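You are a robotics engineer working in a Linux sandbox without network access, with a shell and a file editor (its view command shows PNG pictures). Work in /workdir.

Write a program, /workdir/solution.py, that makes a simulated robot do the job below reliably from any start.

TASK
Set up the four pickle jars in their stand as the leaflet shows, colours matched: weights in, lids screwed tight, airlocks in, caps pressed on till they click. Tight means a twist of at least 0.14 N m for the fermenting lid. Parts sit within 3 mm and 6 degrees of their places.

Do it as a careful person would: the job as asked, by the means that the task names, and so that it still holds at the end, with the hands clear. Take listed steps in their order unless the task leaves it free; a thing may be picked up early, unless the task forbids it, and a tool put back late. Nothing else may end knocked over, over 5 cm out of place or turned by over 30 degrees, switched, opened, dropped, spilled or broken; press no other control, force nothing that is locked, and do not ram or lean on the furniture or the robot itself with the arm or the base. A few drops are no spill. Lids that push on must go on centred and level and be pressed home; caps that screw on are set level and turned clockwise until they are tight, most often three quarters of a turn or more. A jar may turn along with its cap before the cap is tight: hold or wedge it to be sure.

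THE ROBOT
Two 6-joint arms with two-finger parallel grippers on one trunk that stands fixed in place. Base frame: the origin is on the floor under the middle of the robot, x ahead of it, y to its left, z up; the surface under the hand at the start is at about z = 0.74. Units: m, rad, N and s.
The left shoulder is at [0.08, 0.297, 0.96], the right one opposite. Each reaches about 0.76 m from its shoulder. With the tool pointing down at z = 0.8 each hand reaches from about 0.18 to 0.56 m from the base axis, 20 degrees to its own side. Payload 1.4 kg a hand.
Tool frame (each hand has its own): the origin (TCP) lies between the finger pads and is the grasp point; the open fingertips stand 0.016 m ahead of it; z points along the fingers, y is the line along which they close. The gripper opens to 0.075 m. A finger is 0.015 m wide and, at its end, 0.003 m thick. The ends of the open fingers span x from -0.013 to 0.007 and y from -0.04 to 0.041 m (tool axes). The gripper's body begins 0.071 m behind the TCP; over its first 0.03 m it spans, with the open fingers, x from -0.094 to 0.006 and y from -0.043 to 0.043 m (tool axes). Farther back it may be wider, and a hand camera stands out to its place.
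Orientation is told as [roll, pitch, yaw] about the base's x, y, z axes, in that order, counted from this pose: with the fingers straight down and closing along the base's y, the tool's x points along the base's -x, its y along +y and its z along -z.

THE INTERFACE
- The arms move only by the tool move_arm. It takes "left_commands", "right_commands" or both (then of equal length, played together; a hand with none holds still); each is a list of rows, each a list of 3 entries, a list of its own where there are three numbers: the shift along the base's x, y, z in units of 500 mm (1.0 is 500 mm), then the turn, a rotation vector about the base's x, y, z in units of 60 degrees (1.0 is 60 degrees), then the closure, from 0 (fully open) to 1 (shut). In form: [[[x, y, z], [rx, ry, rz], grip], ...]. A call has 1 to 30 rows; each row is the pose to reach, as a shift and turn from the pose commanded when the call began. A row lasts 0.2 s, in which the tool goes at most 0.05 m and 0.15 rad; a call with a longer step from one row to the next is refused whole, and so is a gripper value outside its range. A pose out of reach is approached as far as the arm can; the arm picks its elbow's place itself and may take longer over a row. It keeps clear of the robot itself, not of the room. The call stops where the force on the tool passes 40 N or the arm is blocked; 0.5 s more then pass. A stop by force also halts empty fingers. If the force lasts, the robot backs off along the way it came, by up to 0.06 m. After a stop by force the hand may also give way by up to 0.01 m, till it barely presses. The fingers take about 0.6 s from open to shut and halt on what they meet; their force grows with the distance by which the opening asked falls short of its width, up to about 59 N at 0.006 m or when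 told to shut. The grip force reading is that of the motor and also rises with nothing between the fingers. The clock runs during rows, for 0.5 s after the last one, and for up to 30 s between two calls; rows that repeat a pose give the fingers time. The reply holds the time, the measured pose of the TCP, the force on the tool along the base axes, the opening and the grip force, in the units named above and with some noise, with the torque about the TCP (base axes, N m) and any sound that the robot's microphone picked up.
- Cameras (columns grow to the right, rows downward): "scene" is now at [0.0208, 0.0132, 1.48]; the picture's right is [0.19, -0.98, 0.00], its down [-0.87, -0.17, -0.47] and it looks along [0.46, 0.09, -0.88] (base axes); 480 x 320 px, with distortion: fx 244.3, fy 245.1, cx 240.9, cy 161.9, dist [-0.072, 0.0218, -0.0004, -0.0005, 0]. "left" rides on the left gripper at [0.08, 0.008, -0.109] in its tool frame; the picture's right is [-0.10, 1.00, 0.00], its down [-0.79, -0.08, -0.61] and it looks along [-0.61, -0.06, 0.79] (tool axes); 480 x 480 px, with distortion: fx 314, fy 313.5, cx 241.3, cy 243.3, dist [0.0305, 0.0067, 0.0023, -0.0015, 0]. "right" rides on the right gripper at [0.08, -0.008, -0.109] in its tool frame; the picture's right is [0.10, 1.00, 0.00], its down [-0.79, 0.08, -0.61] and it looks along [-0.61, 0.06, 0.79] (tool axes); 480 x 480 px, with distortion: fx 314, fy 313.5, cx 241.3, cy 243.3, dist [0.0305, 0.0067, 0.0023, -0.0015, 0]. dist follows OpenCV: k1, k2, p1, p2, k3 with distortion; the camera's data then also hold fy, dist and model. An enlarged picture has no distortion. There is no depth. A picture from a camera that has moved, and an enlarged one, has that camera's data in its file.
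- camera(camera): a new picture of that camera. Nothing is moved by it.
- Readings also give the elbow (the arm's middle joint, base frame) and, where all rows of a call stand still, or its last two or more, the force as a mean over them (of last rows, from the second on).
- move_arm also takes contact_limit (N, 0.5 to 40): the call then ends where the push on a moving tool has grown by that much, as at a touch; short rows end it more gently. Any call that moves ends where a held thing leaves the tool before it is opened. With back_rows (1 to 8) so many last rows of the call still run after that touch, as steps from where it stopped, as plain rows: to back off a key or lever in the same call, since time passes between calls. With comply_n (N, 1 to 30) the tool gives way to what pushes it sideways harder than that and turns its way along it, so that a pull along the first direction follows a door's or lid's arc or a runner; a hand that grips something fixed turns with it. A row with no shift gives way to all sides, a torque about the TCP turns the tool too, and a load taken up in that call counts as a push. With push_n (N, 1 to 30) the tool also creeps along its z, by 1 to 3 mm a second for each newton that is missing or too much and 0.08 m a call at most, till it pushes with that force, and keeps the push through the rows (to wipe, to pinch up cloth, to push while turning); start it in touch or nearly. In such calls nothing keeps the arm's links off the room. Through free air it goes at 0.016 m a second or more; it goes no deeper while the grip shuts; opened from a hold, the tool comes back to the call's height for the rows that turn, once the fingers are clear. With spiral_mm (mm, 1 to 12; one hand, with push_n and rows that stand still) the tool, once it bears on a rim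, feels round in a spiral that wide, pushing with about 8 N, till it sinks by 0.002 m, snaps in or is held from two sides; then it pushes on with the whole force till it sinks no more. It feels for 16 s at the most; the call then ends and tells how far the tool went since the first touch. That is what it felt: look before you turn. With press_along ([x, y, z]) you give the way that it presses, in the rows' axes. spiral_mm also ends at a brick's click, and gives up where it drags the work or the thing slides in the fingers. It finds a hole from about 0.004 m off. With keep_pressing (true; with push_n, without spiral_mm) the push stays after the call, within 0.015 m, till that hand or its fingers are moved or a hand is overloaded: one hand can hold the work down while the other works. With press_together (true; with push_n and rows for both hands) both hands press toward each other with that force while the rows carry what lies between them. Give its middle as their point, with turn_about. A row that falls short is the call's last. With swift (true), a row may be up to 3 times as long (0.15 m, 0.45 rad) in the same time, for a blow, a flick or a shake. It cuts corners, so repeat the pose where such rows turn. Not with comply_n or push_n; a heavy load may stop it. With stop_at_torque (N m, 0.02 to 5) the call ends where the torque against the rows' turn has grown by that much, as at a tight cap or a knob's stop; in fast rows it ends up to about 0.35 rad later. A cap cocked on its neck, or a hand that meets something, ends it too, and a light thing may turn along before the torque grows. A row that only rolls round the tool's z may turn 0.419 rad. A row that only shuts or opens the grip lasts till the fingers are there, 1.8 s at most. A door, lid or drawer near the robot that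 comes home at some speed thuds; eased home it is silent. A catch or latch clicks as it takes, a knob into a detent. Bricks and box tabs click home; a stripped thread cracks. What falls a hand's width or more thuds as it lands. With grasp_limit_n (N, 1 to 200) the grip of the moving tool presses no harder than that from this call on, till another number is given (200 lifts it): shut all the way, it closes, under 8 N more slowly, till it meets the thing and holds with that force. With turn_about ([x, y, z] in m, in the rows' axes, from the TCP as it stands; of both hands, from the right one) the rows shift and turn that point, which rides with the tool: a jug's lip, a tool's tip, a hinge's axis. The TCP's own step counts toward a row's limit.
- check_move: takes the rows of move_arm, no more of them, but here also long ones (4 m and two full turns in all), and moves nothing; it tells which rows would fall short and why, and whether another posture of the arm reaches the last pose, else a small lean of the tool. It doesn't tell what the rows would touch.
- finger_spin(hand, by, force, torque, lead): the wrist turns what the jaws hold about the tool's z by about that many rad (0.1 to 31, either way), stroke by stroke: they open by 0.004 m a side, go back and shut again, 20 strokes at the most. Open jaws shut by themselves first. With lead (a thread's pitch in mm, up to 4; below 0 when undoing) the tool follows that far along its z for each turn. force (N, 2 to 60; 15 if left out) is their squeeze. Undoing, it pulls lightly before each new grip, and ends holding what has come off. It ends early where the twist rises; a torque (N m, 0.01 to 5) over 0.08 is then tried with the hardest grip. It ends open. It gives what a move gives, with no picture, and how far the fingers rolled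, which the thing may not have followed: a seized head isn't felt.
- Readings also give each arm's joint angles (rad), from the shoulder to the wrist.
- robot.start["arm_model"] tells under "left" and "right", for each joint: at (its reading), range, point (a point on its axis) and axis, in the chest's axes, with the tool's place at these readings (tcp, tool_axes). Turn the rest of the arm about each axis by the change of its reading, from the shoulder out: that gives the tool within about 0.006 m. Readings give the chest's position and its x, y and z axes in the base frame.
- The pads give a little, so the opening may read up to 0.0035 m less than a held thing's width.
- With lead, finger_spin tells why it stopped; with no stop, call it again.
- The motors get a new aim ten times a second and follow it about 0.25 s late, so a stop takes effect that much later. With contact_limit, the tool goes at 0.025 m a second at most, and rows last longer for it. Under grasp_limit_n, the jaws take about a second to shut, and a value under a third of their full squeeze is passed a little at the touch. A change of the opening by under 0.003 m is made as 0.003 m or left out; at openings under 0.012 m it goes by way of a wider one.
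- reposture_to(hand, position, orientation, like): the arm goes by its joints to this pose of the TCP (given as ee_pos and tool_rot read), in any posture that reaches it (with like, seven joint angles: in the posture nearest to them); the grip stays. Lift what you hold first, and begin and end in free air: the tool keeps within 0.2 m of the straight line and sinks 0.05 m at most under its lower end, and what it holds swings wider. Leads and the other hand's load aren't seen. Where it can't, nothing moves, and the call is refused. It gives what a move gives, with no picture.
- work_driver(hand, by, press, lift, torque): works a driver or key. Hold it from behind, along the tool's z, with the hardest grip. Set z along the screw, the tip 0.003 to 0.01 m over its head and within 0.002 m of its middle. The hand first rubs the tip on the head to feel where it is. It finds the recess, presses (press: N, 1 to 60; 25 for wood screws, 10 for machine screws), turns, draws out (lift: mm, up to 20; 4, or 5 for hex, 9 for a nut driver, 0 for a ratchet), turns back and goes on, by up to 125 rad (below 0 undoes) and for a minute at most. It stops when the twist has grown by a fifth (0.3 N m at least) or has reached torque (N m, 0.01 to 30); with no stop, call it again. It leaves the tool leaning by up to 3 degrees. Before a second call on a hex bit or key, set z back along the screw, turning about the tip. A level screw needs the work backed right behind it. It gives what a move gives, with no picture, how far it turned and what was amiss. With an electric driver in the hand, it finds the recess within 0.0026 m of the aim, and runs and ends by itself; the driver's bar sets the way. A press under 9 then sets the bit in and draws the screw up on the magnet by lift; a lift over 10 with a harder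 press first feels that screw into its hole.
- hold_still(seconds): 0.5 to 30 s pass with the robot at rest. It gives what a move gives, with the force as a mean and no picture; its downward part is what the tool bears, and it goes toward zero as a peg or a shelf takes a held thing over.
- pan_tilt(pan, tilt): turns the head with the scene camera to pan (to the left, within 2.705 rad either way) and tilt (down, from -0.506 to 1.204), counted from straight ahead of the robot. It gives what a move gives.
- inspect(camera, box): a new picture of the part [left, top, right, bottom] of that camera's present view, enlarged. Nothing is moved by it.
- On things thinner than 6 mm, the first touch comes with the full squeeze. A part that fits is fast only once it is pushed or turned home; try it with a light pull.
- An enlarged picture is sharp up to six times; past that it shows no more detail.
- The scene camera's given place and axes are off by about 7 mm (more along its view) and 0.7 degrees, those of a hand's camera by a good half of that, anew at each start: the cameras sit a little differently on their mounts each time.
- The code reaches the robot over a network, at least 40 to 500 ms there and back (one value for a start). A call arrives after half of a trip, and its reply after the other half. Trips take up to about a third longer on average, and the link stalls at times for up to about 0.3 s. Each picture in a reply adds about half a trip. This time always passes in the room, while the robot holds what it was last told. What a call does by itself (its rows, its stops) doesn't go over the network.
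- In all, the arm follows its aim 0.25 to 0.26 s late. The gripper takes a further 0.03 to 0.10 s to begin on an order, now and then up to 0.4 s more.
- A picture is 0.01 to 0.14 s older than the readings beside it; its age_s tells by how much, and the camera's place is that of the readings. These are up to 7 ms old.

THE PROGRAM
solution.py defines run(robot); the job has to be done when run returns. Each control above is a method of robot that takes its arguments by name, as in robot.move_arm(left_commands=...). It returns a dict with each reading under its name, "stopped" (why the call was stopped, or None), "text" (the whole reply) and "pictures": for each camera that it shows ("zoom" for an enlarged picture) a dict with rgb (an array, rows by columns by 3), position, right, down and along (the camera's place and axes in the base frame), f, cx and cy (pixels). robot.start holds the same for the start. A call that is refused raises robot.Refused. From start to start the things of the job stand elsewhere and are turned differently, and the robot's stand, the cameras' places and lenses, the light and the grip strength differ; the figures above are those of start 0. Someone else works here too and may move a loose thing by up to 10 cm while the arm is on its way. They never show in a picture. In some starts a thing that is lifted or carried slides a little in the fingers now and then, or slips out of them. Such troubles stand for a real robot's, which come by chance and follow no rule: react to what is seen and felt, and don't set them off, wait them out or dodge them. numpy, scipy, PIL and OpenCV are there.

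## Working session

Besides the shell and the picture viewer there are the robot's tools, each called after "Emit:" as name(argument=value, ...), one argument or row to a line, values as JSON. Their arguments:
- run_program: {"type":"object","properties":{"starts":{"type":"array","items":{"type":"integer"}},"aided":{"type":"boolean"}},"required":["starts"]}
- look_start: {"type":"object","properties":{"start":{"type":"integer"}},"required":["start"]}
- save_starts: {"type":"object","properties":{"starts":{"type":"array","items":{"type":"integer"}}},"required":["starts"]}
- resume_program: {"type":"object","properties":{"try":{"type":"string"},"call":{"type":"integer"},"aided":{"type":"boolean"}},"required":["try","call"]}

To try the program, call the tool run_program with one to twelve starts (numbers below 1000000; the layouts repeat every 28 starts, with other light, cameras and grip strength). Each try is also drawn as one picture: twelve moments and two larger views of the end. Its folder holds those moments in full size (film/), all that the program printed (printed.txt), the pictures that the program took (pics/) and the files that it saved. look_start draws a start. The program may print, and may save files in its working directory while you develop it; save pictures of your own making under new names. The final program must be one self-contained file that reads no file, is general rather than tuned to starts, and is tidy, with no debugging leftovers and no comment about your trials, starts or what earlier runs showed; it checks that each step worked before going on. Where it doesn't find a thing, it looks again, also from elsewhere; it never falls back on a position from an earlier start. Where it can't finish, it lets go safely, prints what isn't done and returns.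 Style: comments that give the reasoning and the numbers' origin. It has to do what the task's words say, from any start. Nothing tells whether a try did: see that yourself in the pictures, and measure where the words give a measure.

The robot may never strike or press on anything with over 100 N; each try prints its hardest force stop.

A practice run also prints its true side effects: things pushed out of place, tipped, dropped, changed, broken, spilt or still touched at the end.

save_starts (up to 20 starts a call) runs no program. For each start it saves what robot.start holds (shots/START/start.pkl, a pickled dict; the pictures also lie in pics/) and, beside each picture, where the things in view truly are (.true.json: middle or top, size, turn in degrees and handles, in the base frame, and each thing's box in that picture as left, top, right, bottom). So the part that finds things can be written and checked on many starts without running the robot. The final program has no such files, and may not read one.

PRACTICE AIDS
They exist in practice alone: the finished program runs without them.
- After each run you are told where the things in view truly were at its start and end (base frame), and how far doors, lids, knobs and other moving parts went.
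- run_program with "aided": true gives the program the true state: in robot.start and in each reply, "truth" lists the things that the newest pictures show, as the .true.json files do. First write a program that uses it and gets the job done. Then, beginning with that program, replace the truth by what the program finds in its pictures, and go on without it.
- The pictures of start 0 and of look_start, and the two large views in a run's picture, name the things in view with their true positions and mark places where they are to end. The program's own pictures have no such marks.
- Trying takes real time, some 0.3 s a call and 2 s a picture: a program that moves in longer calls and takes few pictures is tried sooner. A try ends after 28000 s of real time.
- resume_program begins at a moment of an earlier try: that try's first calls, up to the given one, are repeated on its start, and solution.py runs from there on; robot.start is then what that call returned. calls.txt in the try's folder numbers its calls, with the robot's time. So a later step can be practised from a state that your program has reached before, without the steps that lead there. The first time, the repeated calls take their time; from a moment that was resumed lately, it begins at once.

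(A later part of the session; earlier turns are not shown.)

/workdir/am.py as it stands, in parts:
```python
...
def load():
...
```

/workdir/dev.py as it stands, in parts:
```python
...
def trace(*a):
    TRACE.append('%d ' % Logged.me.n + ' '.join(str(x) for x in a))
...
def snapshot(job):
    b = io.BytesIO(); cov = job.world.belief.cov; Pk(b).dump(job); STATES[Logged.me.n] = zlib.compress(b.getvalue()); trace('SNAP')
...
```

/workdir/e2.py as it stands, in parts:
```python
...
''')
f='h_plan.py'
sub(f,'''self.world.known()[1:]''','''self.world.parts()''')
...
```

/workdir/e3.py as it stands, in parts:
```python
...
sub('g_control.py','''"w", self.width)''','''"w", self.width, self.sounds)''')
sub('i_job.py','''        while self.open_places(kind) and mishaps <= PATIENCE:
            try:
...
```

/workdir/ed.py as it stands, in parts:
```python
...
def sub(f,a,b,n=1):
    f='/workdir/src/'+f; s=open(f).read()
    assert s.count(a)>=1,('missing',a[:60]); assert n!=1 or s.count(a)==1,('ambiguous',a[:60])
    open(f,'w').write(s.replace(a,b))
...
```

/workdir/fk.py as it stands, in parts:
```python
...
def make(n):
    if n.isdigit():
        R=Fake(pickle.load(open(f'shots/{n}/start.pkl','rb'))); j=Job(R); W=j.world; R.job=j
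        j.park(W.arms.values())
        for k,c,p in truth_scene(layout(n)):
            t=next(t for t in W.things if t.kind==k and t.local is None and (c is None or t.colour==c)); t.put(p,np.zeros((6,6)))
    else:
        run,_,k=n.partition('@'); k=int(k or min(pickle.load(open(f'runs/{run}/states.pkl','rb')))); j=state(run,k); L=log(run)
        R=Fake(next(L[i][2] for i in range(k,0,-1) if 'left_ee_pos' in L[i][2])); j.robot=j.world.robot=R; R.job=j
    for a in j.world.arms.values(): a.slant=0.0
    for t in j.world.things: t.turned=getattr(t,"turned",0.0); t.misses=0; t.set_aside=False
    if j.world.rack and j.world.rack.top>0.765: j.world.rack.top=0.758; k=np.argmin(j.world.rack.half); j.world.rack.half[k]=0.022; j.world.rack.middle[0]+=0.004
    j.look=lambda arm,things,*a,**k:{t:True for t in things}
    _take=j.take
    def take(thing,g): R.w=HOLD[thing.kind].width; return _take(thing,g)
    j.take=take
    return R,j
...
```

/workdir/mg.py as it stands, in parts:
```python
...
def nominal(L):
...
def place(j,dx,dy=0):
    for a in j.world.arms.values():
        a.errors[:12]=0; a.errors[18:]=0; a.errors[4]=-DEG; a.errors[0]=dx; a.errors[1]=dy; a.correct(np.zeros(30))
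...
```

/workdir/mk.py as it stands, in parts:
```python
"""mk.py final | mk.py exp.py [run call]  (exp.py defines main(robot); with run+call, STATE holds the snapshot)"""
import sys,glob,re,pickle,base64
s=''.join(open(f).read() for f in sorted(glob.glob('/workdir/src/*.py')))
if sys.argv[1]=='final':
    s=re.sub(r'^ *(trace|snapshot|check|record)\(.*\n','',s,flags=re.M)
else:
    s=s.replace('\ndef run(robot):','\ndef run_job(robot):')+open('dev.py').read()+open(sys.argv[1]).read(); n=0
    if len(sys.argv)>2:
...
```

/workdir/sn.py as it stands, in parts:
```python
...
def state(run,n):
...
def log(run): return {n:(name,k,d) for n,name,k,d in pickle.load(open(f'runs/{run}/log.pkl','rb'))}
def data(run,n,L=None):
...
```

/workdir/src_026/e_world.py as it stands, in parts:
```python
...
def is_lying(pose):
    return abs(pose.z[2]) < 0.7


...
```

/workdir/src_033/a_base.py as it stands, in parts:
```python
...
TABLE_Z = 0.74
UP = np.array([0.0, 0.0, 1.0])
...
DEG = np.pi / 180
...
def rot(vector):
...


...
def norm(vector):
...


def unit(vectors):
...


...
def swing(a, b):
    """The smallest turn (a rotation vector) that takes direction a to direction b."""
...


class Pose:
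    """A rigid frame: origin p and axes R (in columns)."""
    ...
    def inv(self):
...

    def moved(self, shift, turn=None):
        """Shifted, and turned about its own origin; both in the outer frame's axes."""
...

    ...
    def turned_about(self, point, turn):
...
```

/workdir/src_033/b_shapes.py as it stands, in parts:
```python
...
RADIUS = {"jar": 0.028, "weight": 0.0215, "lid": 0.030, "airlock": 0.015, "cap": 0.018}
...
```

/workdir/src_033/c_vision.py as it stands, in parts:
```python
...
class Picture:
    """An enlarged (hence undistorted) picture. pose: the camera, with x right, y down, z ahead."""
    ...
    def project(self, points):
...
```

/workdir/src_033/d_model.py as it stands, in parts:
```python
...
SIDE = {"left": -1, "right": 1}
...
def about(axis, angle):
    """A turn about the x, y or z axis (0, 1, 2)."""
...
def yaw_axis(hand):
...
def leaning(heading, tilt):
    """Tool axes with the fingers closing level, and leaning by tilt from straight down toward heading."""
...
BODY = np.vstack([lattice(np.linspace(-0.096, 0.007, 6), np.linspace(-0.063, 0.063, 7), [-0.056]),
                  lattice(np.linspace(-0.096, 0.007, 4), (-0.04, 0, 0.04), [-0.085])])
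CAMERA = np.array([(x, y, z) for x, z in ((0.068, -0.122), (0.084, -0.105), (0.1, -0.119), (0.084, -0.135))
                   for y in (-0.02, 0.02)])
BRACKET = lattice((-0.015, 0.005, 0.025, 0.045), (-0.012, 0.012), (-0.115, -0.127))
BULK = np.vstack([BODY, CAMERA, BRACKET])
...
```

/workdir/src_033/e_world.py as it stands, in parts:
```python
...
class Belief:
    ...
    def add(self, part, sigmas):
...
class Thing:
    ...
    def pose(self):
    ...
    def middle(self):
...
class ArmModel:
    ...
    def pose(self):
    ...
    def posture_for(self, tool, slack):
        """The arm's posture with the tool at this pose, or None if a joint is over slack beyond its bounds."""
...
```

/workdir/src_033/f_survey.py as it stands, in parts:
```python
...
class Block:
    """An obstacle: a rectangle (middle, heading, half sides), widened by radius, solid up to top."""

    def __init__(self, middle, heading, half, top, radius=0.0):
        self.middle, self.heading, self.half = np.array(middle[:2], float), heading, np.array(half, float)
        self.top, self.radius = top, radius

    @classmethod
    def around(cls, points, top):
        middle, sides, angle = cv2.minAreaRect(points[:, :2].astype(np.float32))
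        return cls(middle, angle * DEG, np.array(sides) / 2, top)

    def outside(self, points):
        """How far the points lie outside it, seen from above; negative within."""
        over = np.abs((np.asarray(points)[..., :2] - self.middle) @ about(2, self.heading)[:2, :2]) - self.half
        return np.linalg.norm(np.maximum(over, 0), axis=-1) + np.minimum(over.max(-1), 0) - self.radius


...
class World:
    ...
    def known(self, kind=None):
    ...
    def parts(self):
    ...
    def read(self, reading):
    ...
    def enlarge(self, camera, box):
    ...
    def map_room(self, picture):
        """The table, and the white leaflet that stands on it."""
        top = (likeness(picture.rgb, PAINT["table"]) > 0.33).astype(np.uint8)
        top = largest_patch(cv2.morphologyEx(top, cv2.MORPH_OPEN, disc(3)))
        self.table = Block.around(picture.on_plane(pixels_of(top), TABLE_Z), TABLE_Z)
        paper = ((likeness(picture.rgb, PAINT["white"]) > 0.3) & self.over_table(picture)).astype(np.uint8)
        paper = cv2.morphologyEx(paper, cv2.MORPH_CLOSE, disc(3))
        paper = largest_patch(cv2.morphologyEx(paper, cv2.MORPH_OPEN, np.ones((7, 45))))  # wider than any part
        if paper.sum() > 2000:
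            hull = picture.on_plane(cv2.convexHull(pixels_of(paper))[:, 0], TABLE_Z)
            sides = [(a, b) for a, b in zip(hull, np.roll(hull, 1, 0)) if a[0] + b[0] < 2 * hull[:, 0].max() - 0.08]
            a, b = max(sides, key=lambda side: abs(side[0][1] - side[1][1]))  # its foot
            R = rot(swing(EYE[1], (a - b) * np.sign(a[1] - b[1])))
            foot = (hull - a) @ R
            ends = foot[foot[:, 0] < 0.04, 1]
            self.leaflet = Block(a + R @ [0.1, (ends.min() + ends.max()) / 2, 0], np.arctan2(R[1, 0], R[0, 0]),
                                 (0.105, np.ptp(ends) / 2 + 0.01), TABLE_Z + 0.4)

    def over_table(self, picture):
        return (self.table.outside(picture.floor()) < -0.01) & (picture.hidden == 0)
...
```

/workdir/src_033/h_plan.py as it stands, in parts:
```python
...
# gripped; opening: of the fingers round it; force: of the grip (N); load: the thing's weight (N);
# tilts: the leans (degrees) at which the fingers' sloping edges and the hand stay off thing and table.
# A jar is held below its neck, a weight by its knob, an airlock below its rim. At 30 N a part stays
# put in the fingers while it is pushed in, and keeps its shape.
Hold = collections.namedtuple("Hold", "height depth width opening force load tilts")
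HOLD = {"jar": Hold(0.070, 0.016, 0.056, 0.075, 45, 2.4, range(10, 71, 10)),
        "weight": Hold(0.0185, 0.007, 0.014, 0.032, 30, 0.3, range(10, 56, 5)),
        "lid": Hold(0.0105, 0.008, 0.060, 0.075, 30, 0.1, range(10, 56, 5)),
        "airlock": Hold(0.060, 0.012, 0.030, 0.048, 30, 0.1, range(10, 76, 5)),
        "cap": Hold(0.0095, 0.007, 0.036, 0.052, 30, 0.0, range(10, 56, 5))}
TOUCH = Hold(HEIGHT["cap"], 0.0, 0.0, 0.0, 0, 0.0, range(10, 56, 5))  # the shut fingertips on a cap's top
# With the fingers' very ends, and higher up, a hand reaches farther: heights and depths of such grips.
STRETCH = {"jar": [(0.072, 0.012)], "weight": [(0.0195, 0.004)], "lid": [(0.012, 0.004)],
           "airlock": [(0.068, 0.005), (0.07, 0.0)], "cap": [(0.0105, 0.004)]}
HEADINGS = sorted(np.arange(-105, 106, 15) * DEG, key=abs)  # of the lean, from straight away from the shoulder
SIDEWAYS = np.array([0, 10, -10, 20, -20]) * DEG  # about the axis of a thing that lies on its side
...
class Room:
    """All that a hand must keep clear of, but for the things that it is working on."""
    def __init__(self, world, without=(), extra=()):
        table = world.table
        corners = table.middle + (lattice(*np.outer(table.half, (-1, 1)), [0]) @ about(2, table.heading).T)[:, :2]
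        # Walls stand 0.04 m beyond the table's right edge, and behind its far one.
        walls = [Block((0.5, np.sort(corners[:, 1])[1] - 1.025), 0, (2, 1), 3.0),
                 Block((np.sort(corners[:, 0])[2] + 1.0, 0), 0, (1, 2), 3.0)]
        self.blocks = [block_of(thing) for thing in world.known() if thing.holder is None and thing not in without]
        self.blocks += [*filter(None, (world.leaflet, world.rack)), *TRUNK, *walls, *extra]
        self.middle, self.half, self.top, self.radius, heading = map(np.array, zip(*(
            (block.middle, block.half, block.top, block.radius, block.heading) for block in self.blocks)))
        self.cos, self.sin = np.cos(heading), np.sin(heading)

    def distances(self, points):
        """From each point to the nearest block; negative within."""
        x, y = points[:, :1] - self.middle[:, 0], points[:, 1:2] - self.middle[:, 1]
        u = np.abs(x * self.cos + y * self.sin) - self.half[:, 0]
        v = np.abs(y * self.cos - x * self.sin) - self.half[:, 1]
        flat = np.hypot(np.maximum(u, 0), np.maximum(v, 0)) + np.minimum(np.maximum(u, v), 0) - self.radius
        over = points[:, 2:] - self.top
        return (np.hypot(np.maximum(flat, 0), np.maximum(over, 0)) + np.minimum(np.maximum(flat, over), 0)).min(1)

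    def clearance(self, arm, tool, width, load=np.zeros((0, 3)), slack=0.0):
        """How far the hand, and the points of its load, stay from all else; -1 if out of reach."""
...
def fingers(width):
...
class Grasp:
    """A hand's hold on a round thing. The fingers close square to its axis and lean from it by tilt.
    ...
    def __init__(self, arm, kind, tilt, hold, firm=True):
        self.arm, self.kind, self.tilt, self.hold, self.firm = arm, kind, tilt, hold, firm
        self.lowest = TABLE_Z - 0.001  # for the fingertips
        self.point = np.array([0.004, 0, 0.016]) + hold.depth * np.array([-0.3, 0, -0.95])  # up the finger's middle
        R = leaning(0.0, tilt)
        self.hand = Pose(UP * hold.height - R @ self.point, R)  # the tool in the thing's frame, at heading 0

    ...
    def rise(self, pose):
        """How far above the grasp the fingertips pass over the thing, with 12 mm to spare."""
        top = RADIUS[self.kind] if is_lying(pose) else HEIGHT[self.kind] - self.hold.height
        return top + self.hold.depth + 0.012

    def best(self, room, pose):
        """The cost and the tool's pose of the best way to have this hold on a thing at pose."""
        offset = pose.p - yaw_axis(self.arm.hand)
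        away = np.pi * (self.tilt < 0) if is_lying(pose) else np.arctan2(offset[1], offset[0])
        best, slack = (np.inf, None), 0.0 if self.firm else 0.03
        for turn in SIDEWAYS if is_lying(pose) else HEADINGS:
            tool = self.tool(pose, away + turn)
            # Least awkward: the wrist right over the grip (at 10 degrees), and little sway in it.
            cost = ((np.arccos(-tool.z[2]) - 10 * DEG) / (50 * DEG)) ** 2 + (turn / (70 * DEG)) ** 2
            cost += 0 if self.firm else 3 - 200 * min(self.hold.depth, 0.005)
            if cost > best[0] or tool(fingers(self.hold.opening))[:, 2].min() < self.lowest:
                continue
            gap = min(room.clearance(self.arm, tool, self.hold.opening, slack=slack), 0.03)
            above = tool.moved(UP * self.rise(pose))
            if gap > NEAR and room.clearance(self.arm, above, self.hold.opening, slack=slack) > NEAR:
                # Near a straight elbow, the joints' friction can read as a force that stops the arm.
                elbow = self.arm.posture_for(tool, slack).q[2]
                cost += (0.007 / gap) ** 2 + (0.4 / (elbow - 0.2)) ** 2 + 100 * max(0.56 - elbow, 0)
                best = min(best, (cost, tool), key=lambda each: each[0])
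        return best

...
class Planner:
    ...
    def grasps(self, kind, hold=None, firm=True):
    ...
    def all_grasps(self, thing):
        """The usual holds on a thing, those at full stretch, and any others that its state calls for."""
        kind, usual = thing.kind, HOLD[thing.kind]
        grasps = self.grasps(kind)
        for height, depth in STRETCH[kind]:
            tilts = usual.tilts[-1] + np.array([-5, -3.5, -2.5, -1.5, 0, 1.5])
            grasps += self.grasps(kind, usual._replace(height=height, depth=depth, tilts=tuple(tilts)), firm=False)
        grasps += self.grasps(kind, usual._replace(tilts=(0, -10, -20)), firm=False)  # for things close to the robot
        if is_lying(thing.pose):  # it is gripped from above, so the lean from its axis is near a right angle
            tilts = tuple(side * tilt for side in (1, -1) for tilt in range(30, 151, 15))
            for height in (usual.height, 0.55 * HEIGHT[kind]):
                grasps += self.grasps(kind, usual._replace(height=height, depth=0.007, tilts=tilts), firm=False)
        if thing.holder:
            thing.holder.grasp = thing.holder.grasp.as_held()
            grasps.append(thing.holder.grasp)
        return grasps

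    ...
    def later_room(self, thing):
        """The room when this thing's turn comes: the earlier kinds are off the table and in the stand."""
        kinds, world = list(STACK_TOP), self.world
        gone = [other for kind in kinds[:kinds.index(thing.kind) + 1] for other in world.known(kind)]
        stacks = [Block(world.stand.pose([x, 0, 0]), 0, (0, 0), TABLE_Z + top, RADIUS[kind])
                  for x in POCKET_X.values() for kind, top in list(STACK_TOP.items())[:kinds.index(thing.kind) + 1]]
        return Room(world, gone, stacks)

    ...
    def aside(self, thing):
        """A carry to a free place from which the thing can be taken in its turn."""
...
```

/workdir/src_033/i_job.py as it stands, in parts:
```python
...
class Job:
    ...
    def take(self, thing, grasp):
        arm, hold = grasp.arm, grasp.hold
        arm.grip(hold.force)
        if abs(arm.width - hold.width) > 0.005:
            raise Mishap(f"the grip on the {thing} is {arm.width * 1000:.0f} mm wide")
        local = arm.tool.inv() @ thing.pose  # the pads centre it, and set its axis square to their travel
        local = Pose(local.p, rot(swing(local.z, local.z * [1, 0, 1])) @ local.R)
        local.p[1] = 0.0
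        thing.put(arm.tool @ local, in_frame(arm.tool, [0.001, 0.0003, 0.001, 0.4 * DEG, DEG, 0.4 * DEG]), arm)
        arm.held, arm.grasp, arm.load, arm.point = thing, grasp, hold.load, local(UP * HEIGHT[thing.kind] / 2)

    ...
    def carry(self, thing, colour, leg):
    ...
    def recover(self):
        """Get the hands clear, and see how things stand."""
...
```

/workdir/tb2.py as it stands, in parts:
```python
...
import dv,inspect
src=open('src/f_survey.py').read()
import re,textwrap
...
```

View /tmp/m.png

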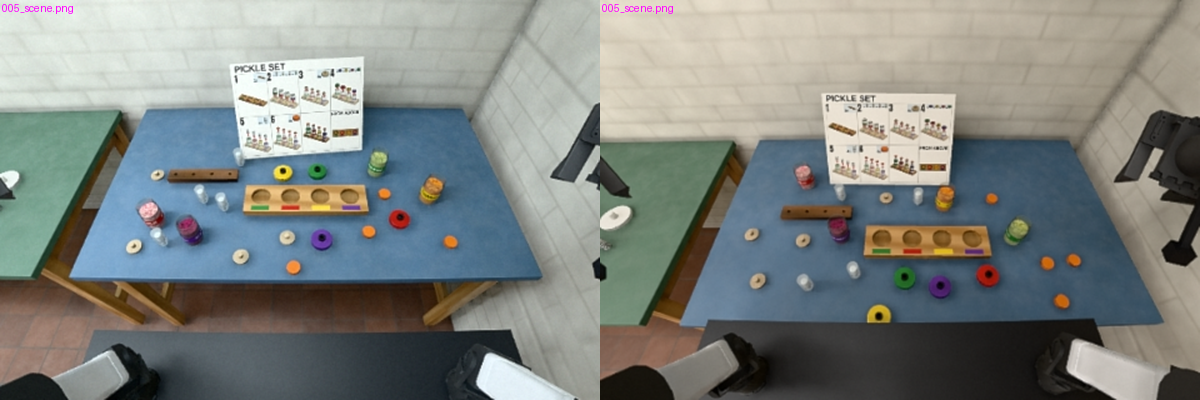

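```bash
cd /workdir && python3 - <<'EOF'
import cv2,json,numpy as np,glob
from scipy.optimize import least_squares
for s in (300,311,304,306,307,309):
    f=sorted(glob.glob(f'/workdir/runs/033_start{s}/pics/00[3-9]_scene.json'))[-1]; d=json.load(open(f)); im=cv2.imread(f[:-4]+'png')
    g=cv2.resize(im,None,fx=4,fy=4,interpolation=cv2.INTER_CUBIC).min(2)
    g[:,:500]=0; g[:,1400:]=0; g[700:]=0
    best=None
    for th in range(200,250,4):
        m=cv2.morphologyEx((g>th).astype(np.uint8),cv2.MORPH_OPEN,np.ones((3,3)))
        c=max(cv2.findContours(m,cv2.RETR_EXTERNAL,cv2.CHAIN_APPROX_NONE)[0],key=cv2.contourArea,default=None)
        if c is None: continue
        h=cv2.convexHull(c); q=cv2.approxPolyDP(h,12,True)
        if len(q)==4 and 1e5<cv2.contourArea(h)<1.7e5: best=q[:,0]; break
    if best is None: print(s,'none'); continue
    K=np.array([[d['f'],0,d['cx']],[0,d['fy'],d['cy']],[0,0,1]]); u=cv2.undistortPoints(((best+.5)/4-.5).astype(float)[:,None],K,np.array(d['dist'],float))[:,0]
    rays=np.c_[u,np.ones(4)]@np.array([d['right'],d['down'],d['along']]); o=np.array(d['position'])
    i=np.argsort(best[:,1]); top=sorted(i[:2],key=lambda k:best[k,0]); bot=sorted(i[2:],key=lambda k:best[k,0])
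    B=[o+rays[k]*(0.742-o[2])/rays[k][2] for k in bot]
    e=(B[1]-B[0])/np.linalg.norm(B[1]-B[0]); n=np.array([-e[1],e[0],0]); n*=np.sign(n[0])
    def res(p):
        return np.concatenate([np.cross(rays[k]/np.linalg.norm(rays[k]),b+n*p[0]+[0,0,p[1]]-o) for k,b in zip(top,B)])
    r=least_squares(res,[.1,.3]); print(s,'width %.3f back %.3f up %.3f lean %.1f res %.4f'%(np.linalg.norm(B[1]-B[0]),*r.x,np.degrees(np.arctan2(*r.x)),abs(r.fun).max()))
EOF
```

```text
300 width 0.397 back 0.073 up 0.319 lean 12.9 res 0.0346
311 none
304 none
306 none
307 none
309 width 0.414 back 0.138 up 0.267 lean 27.4 res 0.0027
```

```bash
cd /workdir && python3 - <<'EOF'
import cv2,json,numpy as np,glob
from scipy.optimize import least_squares
import mg
from mg import about,norm,UP
# fit the lean by edge contrast of the projected A3 outline, from the estimated foot
for run in sorted(glob.glob('runs/028_*')+glob.glob('runs/030_*')):
    run=run[5:]; L=mg.log(run); n=next(n for n in sorted(L) if L[n][0]=='camera'); d=mg.data(run,n,L)
    R,j=mg.make(run); b=j.world.leaflet; eye=j.world.head.pose
    g=cv2.GaussianBlur(d['rgb'].astype(np.float32).min(2),(0,0),0.7); K=np.array([[d['f'],0,d['cx']],[0,d['fy'],d['cy']],[0,0,1]])
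    def px(P): return cv2.projectPoints((P-eye.p)@eye.R,np.zeros(3),np.zeros(3),K,np.array(d['dist'],float))[0][:,0].astype(np.float32)
    def val(P): p=px(P); return cv2.remap(g,p[None,:,0],p[None,:,1],cv2.INTER_LINEAR)[0]
    def score(x):
        Rm=about(2,b.heading+x[3]); foot=np.r_[b.middle,0.74]+Rm@[-0.1+x[1],x[2],0]; up=Rm@[np.sin(x[0]),0,np.cos(x[0])]; e=Rm[:,1]; s=np.linspace(.05,.95,30)[:,None]; t=0
        for a,v,nrm in ((-.21*e,.297*up,e),(.21*e,.297*up,-e),(-.21*e,.42*e,up),(-.21*e+.297*up,.42*e,-up)):
            P=foot+a+s*v; t+=np.clip(val(P+.004*nrm)-val(P-.004*nrm),-20,20).mean()
        return t
    rng=np.random.default_rng(0); best=max((np.array([l,dx,dy,0]) for l in np.radians(range(0,50,3)) for dx in(-.005,0,.005,.01) for dy in(-.01,-.005,0,.005,.01)),key=score); sb=score(best)
    for k in range(400):
        x=best+rng.normal(size=4)*[.02,.002,.002,.005]; s=score(x)
        if s>sb: best,sb=x,s
    print(run[-3:],int(run[-3:])%28,'lean %.0f dx %.0f dy %.0f score %.0f |'%(np.degrees(best[0]),best[1]*1e3,best[2]*1e3,sb),end=' ')
EOF
```

```text
140 0 lean 30 dx 10 dy 1 score 80 | 148 8 lean 29 dx 7 dy 4 score 76 | 149 9 lean 30 dx 4 dy 6 score 78 | 153 13 lean 31 dx 8 dy 7 score 80 | 154 14 lean 29 dx 16 dy 4 score 80 | 155 15 lean 29 dx 13 dy 5 score 68 | 156 16 lean 31 dx 8 dy -8 score 78 | 157 17 lean 28 dx 7 dy 1 score 75 | 158 18 lean 31 dx 8 dy 7 score 78 | 159 19 lean 29 dx 13 dy 0 score 78 | 160 20 lean 26 dx 7 dy -10 score 64 | 161 21 lean 29 dx 5 dy 5 score 76 | 170 2 lean 31 dx 11 dy 3 score 75 | 171 3 lean 31 dx 7 dy 2 score 79 | 172 4 lean 29 dx 6 dy 4 score 77 | 175 7 lean 29 dx 11 dy 4 score 75 | 179 11 lean 30 dx 16 dy -2 score 79 | 184 16 lean 29 dx 13 dy 3 score 78 | 190 22 lean 30 dx 10 dy -0 score 77 | 191 23 lean 30 dx 12 dy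 1 score 77 | 192 24 lean 31 dx 11 dy 4 score 78 | 193 25 lean 29 dx 9 dy 4 score 73 | 194 26 lean 30 dx 8 dy 2 score 79 | 195 27 lean 30 dx 11 dy 7 score 71 | 
```

```bash
cd /workdir && python3 - <<'EOF'
from ed import *
sub('f_survey.py','''    """An obstacle: a rectangle (middle, heading, half sides), widened by radius, solid up to top."""

    def __init__(self, middle, heading, half, top, radius=0.0):
        self.middle, self.heading, self.half = np.array(middle[:2], float), heading, np.array(half, float)
        self.top, self.radius = top, radius
''','''    """An obstacle: a rectangle (middle, heading, half sides), widened by radius, solid up to top.
    It may lean toward its heading, by so much for each metre of height."""
    lean = 0.0

    def __init__(self, middle, heading, half, top, radius=0.0):
        self.middle, self.heading, self.half = np.array(middle[:2], float), heading, np.array(half, float)
        self.top, self.radius = top, radius
''')
sub('f_survey.py','''                                 (0.105, np.ptp(ends) / 2 + 0.01), TABLE_Z + 0.4)
''','''                                 (0.105, np.ptp(ends) / 2 + 0.01), TABLE_Z + 0.4)
            self.leaflet.lean = 0.5  # its outline shows it to lean back by 28 to 31 degrees
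''')
sub('h_plan.py','''        self.middle, self.half, self.top, self.radius, heading = map(np.array, zip(*(
            (block.middle, block.half, block.top, block.radius, block.heading) for block in self.blocks)))''','''        self.middle, self.half, self.top, self.radius, self.lean, heading = map(np.array, zip(*(
            (block.middle, block.half, block.top, block.radius, block.lean, block.heading) for block in self.blocks)))''')
sub('h_plan.py',"u = np.abs(x * self.cos + y * self.sin) - self.half[:, 0]","u = np.abs(x * self.cos + y * self.sin - self.lean * (points[:, 2:] - TABLE_Z)) - self.half[:, 0]")
s=open('fk.py').read().replace("    j.look=lambda","    if j.world.leaflet: j.world.leaflet.lean=0.5\n    j.look=lambda"); open('fk.py','w').write(s)
EOF
cat > /tmp/a.py <<'EOF'
from mg import *
def limits(L,kind,xy,hand,h,d,own):
    R,j=nominal(L); W,pl=j.world,j.planner; place(j,0)
    t=min(W.known(kind),key=lambda t:norm(t.pose.p[:2]-xy)); room=Room(W,W.parts()); arm=W.arms[hand]
    off=t.pose.p-yaw_axis(hand); away=np.arctan2(off[1],off[0]); out=[]
    cam=CAMERA*[1,0.62,1]+[0,0.008*SIDE[hand],0] if own else CAMERA
    bulk=np.vstack([BODY,cam,BRACKET])
    for roll in (-50,-40,-30,-20,-10,0,10,20,30,40,50):
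        best=(-99,)
        for tilt in np.arange(40,80,1.0):
            g=Grasp(arm,kind,tilt*DEG,HOLD[kind]._replace(height=h,depth=d),False); Rr=g.hand.R@about(2,roll*DEG); g.hand=Pose(UP*h-Rr@g.point,Rr)
            for turn in range(-30,31,5):
                tool=g.tool(t.pose,away+turn*DEG)
                gap=min(room.distances(tool(np.vstack([bulk,fingers(g.hold.opening)]))).min(),tool(bulk)[:,2].min()-TABLE_Z)
                if gap>0.004 and arm.posture_for(tool.moved(unit(off*[1,1,0])*best[0]*1e-3),0.03) is not None:
                    m=next((k for k in range(70,-99,-2) if arm.posture_for(tool.moved(unit(off*[1,1,0])*k*1e-3),0.03) is not None),-99)
                    best=max(best,(m,int(tilt),turn))
        out.append(f"{roll}:{best}")
    print('L',L,kind,h,own,' '.join(out).replace(', ',','))
for own in (0,1):
    limits(11,'weight',(0.76,0.354),'left',.0195,.004,own); limits(8,'weight',(0.76,0.354),'left',.0195,.004,own)
    limits(4,'airlock',(0.8,0.427),'left',.07,0,own)
    limits(20,'lid',(0.688,-0.05),'right',.012,.004,own)
limits(20,'lid',(0.688,-0.05),'right',.023,.004,0)
EOF
python3 - < /tmp/a.py
```

```text
L 11 weight 0.0195 0 -50:(42,63,20) -40:(28,62,30) -30:(10,53,15) -20:(4,52,10) -10:(2,52,10) 0:(2,52,0) 10:(2,52,0) 20:(4,52,0) 30:(10,53,-5) 40:(28,62,-30) 50:(38,63,-25)
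L 8 weight 0.0195 0 -50:(42,63,20) -40:(32,61,20) -30:(20,59,25) -20:(4,52,10) -10:(2,52,5) 0:(0,52,5) 10:(2,52,0) 20:(4,52,-5) 30:(10,53,-5) 40:(20,55,-10) 50:(34,63,-30)
L 4 airlock 0.07 0 -50:(28,79,10) -40:(26,79,10) -30:(24,79,10) -20:(20,77,10) -10:(18,77,10) 0:(14,78,15) 10:(8,73,10) 20:(14,77,-20) 30:(22,78,-15) 40:(24,79,-15) 50:(28,79,-10)
L 20 lid 0.012 0 -50:(-99,) -40:(-32,44,-30) -30:(2,44,-5) -20:(10,46,0) -10:(8,46,10) 0:(12,47,0) 10:(8,46,0) 20:(10,46,0) 30:(18,47,-10) 40:(28,49,-5) 50:(38,52,0)
L 11 weight 0.0195 1 -50:(42,63,20) -40:(38,65,25) -30:(22,62,30) -20:(8,53,10) -10:(2,52,10) 0:(2,52,0) 10:(2,52,0) 20:(4,52,0) 30:(10,53,-5) 40:(24,61,-30) 50:(38,63,-25)
L 8 weight 0.0195 1 -50:(42,63,20) -40:(44,65,15) -30:(30,62,20) -20:(16,60,25) -10:(2,59,30) 0:(0,52,5) 10:(2,52,0) 20:(4,52,-5) 30:(10,53,-5) 40:(20,55,-10) 50:(34,63,-30)
L 4 airlock 0.07 1 -50:(28,79,10) -40:(26,79,10) -30:(24,79,10) -20:(24,79,5) -10:(22,78,5) 0:(20,78,5) 10:(10,77,15) 20:(10,71,0) 30:(22,78,-15) 40:(24,79,-15) 50:(28,79,-10)
L 20 lid 0.012 1 -50:(-99,) -40:(-32,44,-30) -30:(2,44,-5) -20:(10,46,0) -10:(8,46,10) 0:(12,47,0) 10:(12,47,0) 20:(18,48,-5) 30:(28,50,-5) 40:(36,52,-5) 50:(48,56,0)
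L 20 lid 0.023 0 -50:(12,44,30) -40:(6,48,-15) -30:(26,51,-5) -20:(24,50,15) -10:(22,50,10) 0:(22,50,5) 10:(22,50,0) 20:(24,50,0) 30:(32,51,-10) 40:(40,53,-5) 50:(48,56,0)
```

```bash
cd /workdir && cat > /tmp/a.py <<'EOF'
from sn import *
run='030_start190'; L=log(run); S=sorted(pickle.load(open(f'runs/{run}/states.pkl','rb'))); tiles={'left':[],'right':[]}; last=None
for n in sorted(L):
    name,k,d=L[n]
    if 'left_ee_pos' in d and name!='inspect': last=d
    if name=='inspect' and k['camera']=='scene' and n>300 and n%3==0:
        j=state(run,min(S,key=lambda s:abs(s-n))); W=j.world; W.read(last); pic=Picture(data(run,n,L)); pic.pose=W.head.pose
        for h,a in W.arms.items():
            c=pic.project(a.tool([0.084,0,-0.12])); 
            if len(tiles[h])<4 and pic.f>1100 and (c>45).all() and (c<pic.size-45).all() and (not tiles[h] or n-tiles[h][-1][0]>25):
                im=cv2.resize(pic.rgb,None,fx=3,fy=3,interpolation=cv2.INTER_CUBIC); im=(255*(im/255.)**0.6).astype(np.uint8)
                P=(pic.project(a.tool(CAMERA*[1,0.62,1]+[0,0.008*SIDE[h],0]))*3+1).astype(np.int32)
                cv2.polylines(im,[cv2.convexHull(P)],True,(255,0,255),1); x,y=(c*3).astype(int)
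                tiles[h].append((n,im[y-130:y+130,x-130:x+130]))
    if all(len(v)==4 for v in tiles.values()): break
print({h:[t[0] for t in v] for h,v in tiles.items()})
rows=[np.hstack([t[1] for t in v]+[np.zeros((260,260,3),np.uint8)]*(4-len(v))) for v in tiles.values()]
cv2.imwrite('/tmp/m.png',np.vstack(rows)[...,::-1])
EOF
python3 - < /tmp/a.py; grep -n "BULK\|CAMERA\b" src/*.py
```

```text
{'left': [597, 627, 660, 690], 'right': [396, 750, 804, 858]}
src/d_model.py:108:CAMERA = np.array([(x, y, z) for x, z in ((0.068, -0.122), (0.084, -0.105), (0.1, -0.119), (0.084, -0.135))
src/d_model.py:111:BULK = np.vstack([BODY, CAMERA, BRACKET])
src/e_world.py:256:            parts += [self.tool(CAMERA), self.tool(BRACKET)]
src/h_plan.py:63:        hand, lowest = np.vstack([BULK, fingers(round(width, 3))]), tool(np.vstack([BULK, load]))[:, 2].min()
```

View /tmp/m.png

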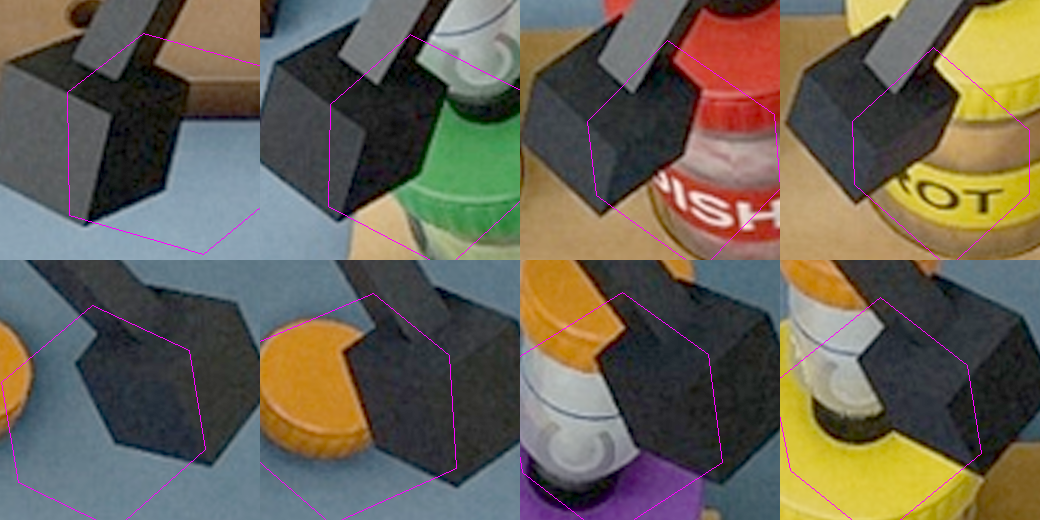

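```bash
cd /workdir && grep -n "^SIDE" src/*.py; sed -n 250,262p src/e_world.py; cat > /tmp/a.py <<'EOF'
from mg import *
def near(L,kind,xy,dx):
    R,j=nominal(L); W,pl=j.world,j.planner; place(j,dx)
    t=min(W.known(kind),key=lambda t:norm(t.pose.p[:2]-xy)); room=Room(W,W.parts()); res=[]
    for hand,arm in W.arms.items():
      off=t.pose.p-yaw_axis(hand); away=np.arctan2(off[1],off[0])
      for tilt in range(-35,60,5):
        g=Grasp(arm,kind,tilt*DEG,HOLD[kind],False)
        for turn in range(-180,180,5):
            tool=g.tool(t.pose,away+turn*DEG)
            if tool(fingers(g.hold.opening))[:,2].min()<g.lowest: continue
            gap=min(room.clearance(arm,tool,g.hold.opening,slack=.03),room.clearance(arm,tool.moved(UP*g.rise(t.pose)),g.hold.opening,slack=.03))
            if gap>-0.5: res.append((round(gap*1e3),hand[0],tilt,turn,round(np.degrees(away+turn*DEG))))
    res.sort(reverse=True); seen=set(); out=[]
    for r in res:
        if r[1:3] not in seen: seen.add(r[1:3]); out.append(r)
    print(L,dx,out[:8])
near(7,'weight',(0.194,0.19),0.02); near(3,'lid',(0.197,0.058),0.02);near(18,'lid',(0.208,-0.175),0.02)
EOF
python3 - < /tmp/a.py
```

```text
src/d_model.py:8:SIDE = {"left": -1, "right": 1}
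src/h_plan.py:23:SIDEWAYS = np.array([0, 10, -10, 20, -20]) * DEG  # about the axis of a thing that lies on its side
    def hulls(self, with_links):
        """Convex parts that may hide things from a camera."""
        parts = [self.tool(finger_points(self.width, side, 0.002)) for side in (1, -1)] + [self.tool(BODY)]
        if with_links:
            ball = LINK_RADIUS * unit(lattice(*[(-1, 0, 1)] * 3))
            joints = np.vstack([self.base(self.posture.points[1:5]), self.tool([-0.044, 0, -0.1])])
            parts += [self.tool(CAMERA), self.tool(BRACKET)]
            parts += [np.vstack([a + ball, b + ball]) for a, b in zip(joints, joints[1:])]
        return parts

    def fingertips(self):
        return self.tool(FINGERTIP * [[1, 1, 1], [1, -1, 1]] + np.outer([1, -1], [0, self.width / 2, 0]))

7 0.02 [(1, 'r', 0, -75, 0), (1, 'l', 0, 40, 1), (1, 'l', -5, 40, 1), (0, 'r', -5, -75, 0), (0, 'r', -10, -75, 0), (0, 'l', -10, 40, 1), (-1, 'l', -15, 40, 1), (-1, 'l', -20, 40, 1)]
3 0.02 [(3, 'r', -10, -70, -1), (3, 'l', -10, 60, 0), (2, 'r', -15, -70, -1), (2, 'r', -20, -70, -1), (2, 'l', -15, 60, 0), (2, 'l', -20, 60, 0), (1, 'r', -5, -65, 4), (1, 'r', -25, -70, -1)]
18 0.02 [(12, 'r', -20, -40, 0), (12, 'r', -25, -40, 0), (11, 'r', -15, -40, 0), (11, 'r', -30, -40, 0), (11, 'l', -15, 75, 2), (8, 'l', -20, 80, 7), (7, 'r', -35, -35, 5), (7, 'l', -25, 80, 7)]
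```

```bash
cd /workdir && python3 - <<'EOF'
from ed import *
H,J='h_plan.py','i_job.py'
sub('d_model.py','''CAMERA = np.array([(x, y, z) for x, z in ((0.068, -0.122), (0.084, -0.105), (0.1, -0.119), (0.084, -0.135))
                   for y in (-0.02, 0.02)])
''','''CAMERA = {hand: np.array([(x, y - 0.008 * side, z) for y in (-0.013, 0.013)
                          for x, z in ((0.068, -0.122), (0.084, -0.105), (0.1, -0.119), (0.084, -0.135))])
          for hand, side in SIDE.items()}
''')
sub('d_model.py',"BULK = np.vstack([BODY, CAMERA, BRACKET])","BULK = {hand: np.vstack([BODY, CAMERA[hand], BRACKET]) for hand in SIDE}")
sub('e_world.py',"self.tool(CAMERA)","self.tool(CAMERA[self.hand])")
sub(H,'''        hand, lowest = np.vstack([BULK, fingers(round(width, 3))]), tool(np.vstack([BULK, load]))[:, 2].min()
''','''        hand = np.vstack([BULK[arm.hand], fingers(round(width, 3))])
        lowest = tool(np.vstack([BULK[arm.hand], load]))[:, 2].min()
''')
sub(H,'''# tilts: the leans (degrees) at which the fingers' sloping edges and the hand stay off thing and table.
''','''# tilts: the leans (degrees) at which the fingers' sloping edges and the hand stay off thing and table;
# roll: of the hand about its fingers (degrees).
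''')
sub(H,'"height depth width opening force load tilts")','"height depth width opening force load tilts roll", defaults=[0])')
sub(H,'''# With the fingers' very ends, and higher up, a hand reaches farther: heights and depths of such grips.
STRETCH = {"jar": [(0.072, 0.012)], "weight": [(0.0195, 0.004)], "lid": [(0.012, 0.004)],
           "airlock": [(0.068, 0.005), (0.07, 0.0)], "cap": [(0.0105, 0.004)]}
''','''# How these change for what is hard to reach: the fingers' very ends, higher up, and finer steps of lean. Far out, the
# camera hangs low; it clears the stand or the rack if a lid is held by its grommet, or the hand is rolled on a knob.
STRETCH = {"jar": [dict(height=0.072, depth=0.012, tilts=np.arange(65, 72, 1.5))],
           "weight": [dict(height=0.0195, depth=0.004, tilts=np.arange(49, 59, 1.5)),
                      *(dict(height=0.018, depth=0.005, opening=0.028, tilts=range(53, 66, 2), roll=roll)
                        for roll in (-40, -30, 30, 40))],
           "lid": [dict(height=0.012, depth=0.004, tilts=np.arange(42, 57, 2)),
                   dict(height=0.0225, depth=0.004, width=0.0204, opening=0.038, tilts=np.arange(44, 59, 1.5))],
           "airlock": [dict(height=0.068, depth=0.005, tilts=np.arange(70.5, 79, 1.5)),
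                       dict(height=0.07, depth=0.0, tilts=np.arange(70.5, 79, 1.5))],
           "cap": [dict(height=0.0105, depth=0.004, tilts=np.arange(42, 57, 2))]}
''')
sub(H,'''        for height, depth in STRETCH[kind]:
            tilts = usual.tilts[-1] + np.array([-5, -3.5, -2.5, -1.5, 0, 1.5])
            grasps += self.grasps(kind, usual._replace(height=height, depth=depth, tilts=tuple(tilts)), firm=False)
        grasps += self.grasps(kind, usual._replace(tilts=(0, -10, -20)), firm=False)  # for things close to the robot
''','''        for changes in STRETCH[kind] + [dict(tilts=(0, -10, -20))]:  # the last is for things close to the robot
            grasps += self.grasps(kind, usual._replace(**changes), firm=False)
''')
sub(H,"R = leaning(0.0, tilt)","R = leaning(0.0, tilt) @ about(2, hold.roll * DEG)")
sub(H,'''        return top + self.hold.depth + 0.012
''','''        return top + self.hold.depth + abs(self.hand.R[2, 1]) * self.hold.opening / 2 + 0.012
''')
sub(H,'''        for turn in SIDEWAYS if is_lying(pose) else HEADINGS:
''','''        # Close to the robot's plate, a hand only fits if it is square to it.
        for turn in SIDEWAYS if is_lying(pose) else HEADINGS + [-away] * int(pose.p[0] < 0.25):
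''')
sub(H,"cost += 0 if self.firm else 3 - 200 * min(self.hold.depth, 0.005)","cost += 0 if self.firm else 3 - 200 * min(self.hold.depth, 0.005) + abs(self.hold.roll) / 2")
sub(H,'''        """The room when this thing's turn comes: the earlier kinds are off the table and in the stand."""''','''        """The room when this thing's turn comes: the earlier kinds are off the table and in the stand, which may
        have slid by 8 mm till then."""''')
sub(H,"(0, 0), TABLE_Z + top, RADIUS[kind])","(0, 0), TABLE_Z + top, RADIUS[kind] + 0.008)")
sub(J,'''        local = Pose(local.p, rot(swing(local.z, local.z * [1, 0, 1])) @ local.R)
''','''        local = local.turned_about(local(UP * hold.height), swing(local.z, local.z * [1, 0, 1]))
''')
EOF
time python3 mg.py; sed -n '/def release/,/def tool_for/p' src/i_job.py
```

```text
L3 lid(0.197,0.058) near 16
L4 airlock(0.800,0.427) far 12
L7 weight(0.194,0.190) near 16
L8 weight(0.762,0.344) far 28
L11 weight(0.760,0.354) far 28
L18 lid(0.208,-0.175) near 28
L20 lid(0.687,-0.050) far 24
L27 airlock(0.782,0.215) far 32
    def release(self, arm):
        """Let go of the held thing, which is in its seat or on the table."""
        thing, pose = arm.held, arm.held.pose
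        arm.load = 0.0
        arm.press(0.0)
        arm.open_to(HOLD[thing.kind].width + (0.008 if thing.kind == "weight" else 0.02))
        arm.held = None
        if thing.seat:
            return self.assume_seated(thing)
        if is_lying(pose):
            pose = lying(thing.middle, np.arctan2(*pose.z[1::-1]), thing.kind)
        else:
            pose = Pose(np.r_[pose.p[:2], TABLE_Z])
        thing.leave(pose, sliding(thing.kind, pose, 0.002))

    def assume_seated(self, thing):
        seat = SEAT[thing.kind]
        unsure = seat.loose * (thing.kind in ("lid", "cap"))  # pictures have to tell how far down these are
        pose = self.seat_pose(thing.kind, thing.seat).moved(UP * unsure / 2)
        doubt = spread(seat.play, 0.0004 + unsure / 2, (0.3 + 300 * unsure) * DEG)
        thing.put(pose, doubt, self.world.seated(seat.on, thing.seat))

    def withdraw(self, thing, grasp):
        """Lift the hand off a thing, and see that it has stayed."""
        grasp.arm.shift(UP * (grasp.rise(thing.pose) + 0.01))
        if thing.seat and thing.kind in ("jar", "weight"):
            if self.look(grasp.arm, [thing], 6).get(thing) is False:
                raise Mishap(f"the {thing} has not stayed in its place")
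        else:
            self.confirm(grasp.arm, thing, 6)
        trace("REP seated", thing, thing.seat and (self.standoff(thing, thing.seat) * 1e3).round(1), round(np.arccos(min(1.0, thing.local.z[2])) / DEG, 1))

    def tool_for(self, thing, pose, like):
real	0m14.248s
user	0m26.187s
sys	0m0.322s
```

```bash
cd /workdir && cat > xs.py <<'EOF'
# dev test: only the farthest weight with a rolled grip, or the far lids by the grommet; each is carried aside
def main(robot):
    j=Job(robot); j.recover(); w=j.world; snapshot(j)
    we=max(w.known('weight'),key=lambda t:norm((t.pose.p-yaw_axis('left'))[:2]))
    things=[we] if we.pose.p[0]>0.71 else [t for t in w.known('lid') if t.pose.p[0]>0.64]
    _all=Planner.all_grasps
    def only(s,t):
        G=_all(s,t)
        return G if t.holder or t.set_aside else [g for g in G if (g.hold.roll if t.kind=='weight' else g.hold.width<0.03)]
    Planner.all_grasps=only
    for t in things:
      for i in range(3):
        try:
            if not j.sure: j.recover()
            if t.local is None or t.set_aside: break
            leg=j.planner.aside(t)
            print(t,leg and (leg.grasp,leg.grasp.hold.roll,round(float(leg.cost),1),leg.pose.p.round(3)))
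            if not leg: break
            j.carry(t,None,leg); break
        except j.troubles as e:
            trace('MISHAP',e); print(e); j.sure=False
_take=Job.take
def take(s,thing,grasp):
    arm=grasp.arm; w=s.world
    trace('REP pre',w.robot.n+1,(arm.tool.inv()(thing.pose(UP*grasp.hold.height))*1e3).round(1))
    w.enlarge(arm,[140,130,340,330])
    try: _take(s,thing,grasp)
    finally: trace('REP post',w.robot.n+1,arm.width); w.enlarge(arm,[140,130,340,330])
Job.take=take
_sd=Job.set_down
def sd(s,thing,leg):
    trace('REP held',s.world.robot.n+1,thing.local.z.round(2),(thing.local(UP*leg.grasp.hold.height)*1e3).round(1)); s.world.enlarge(thing.holder,[140,130,340,330]); _sd(s,thing,leg)
Job.set_down=sd
EOF
python3 mk.py xs.py
```

```text
(no output)
```

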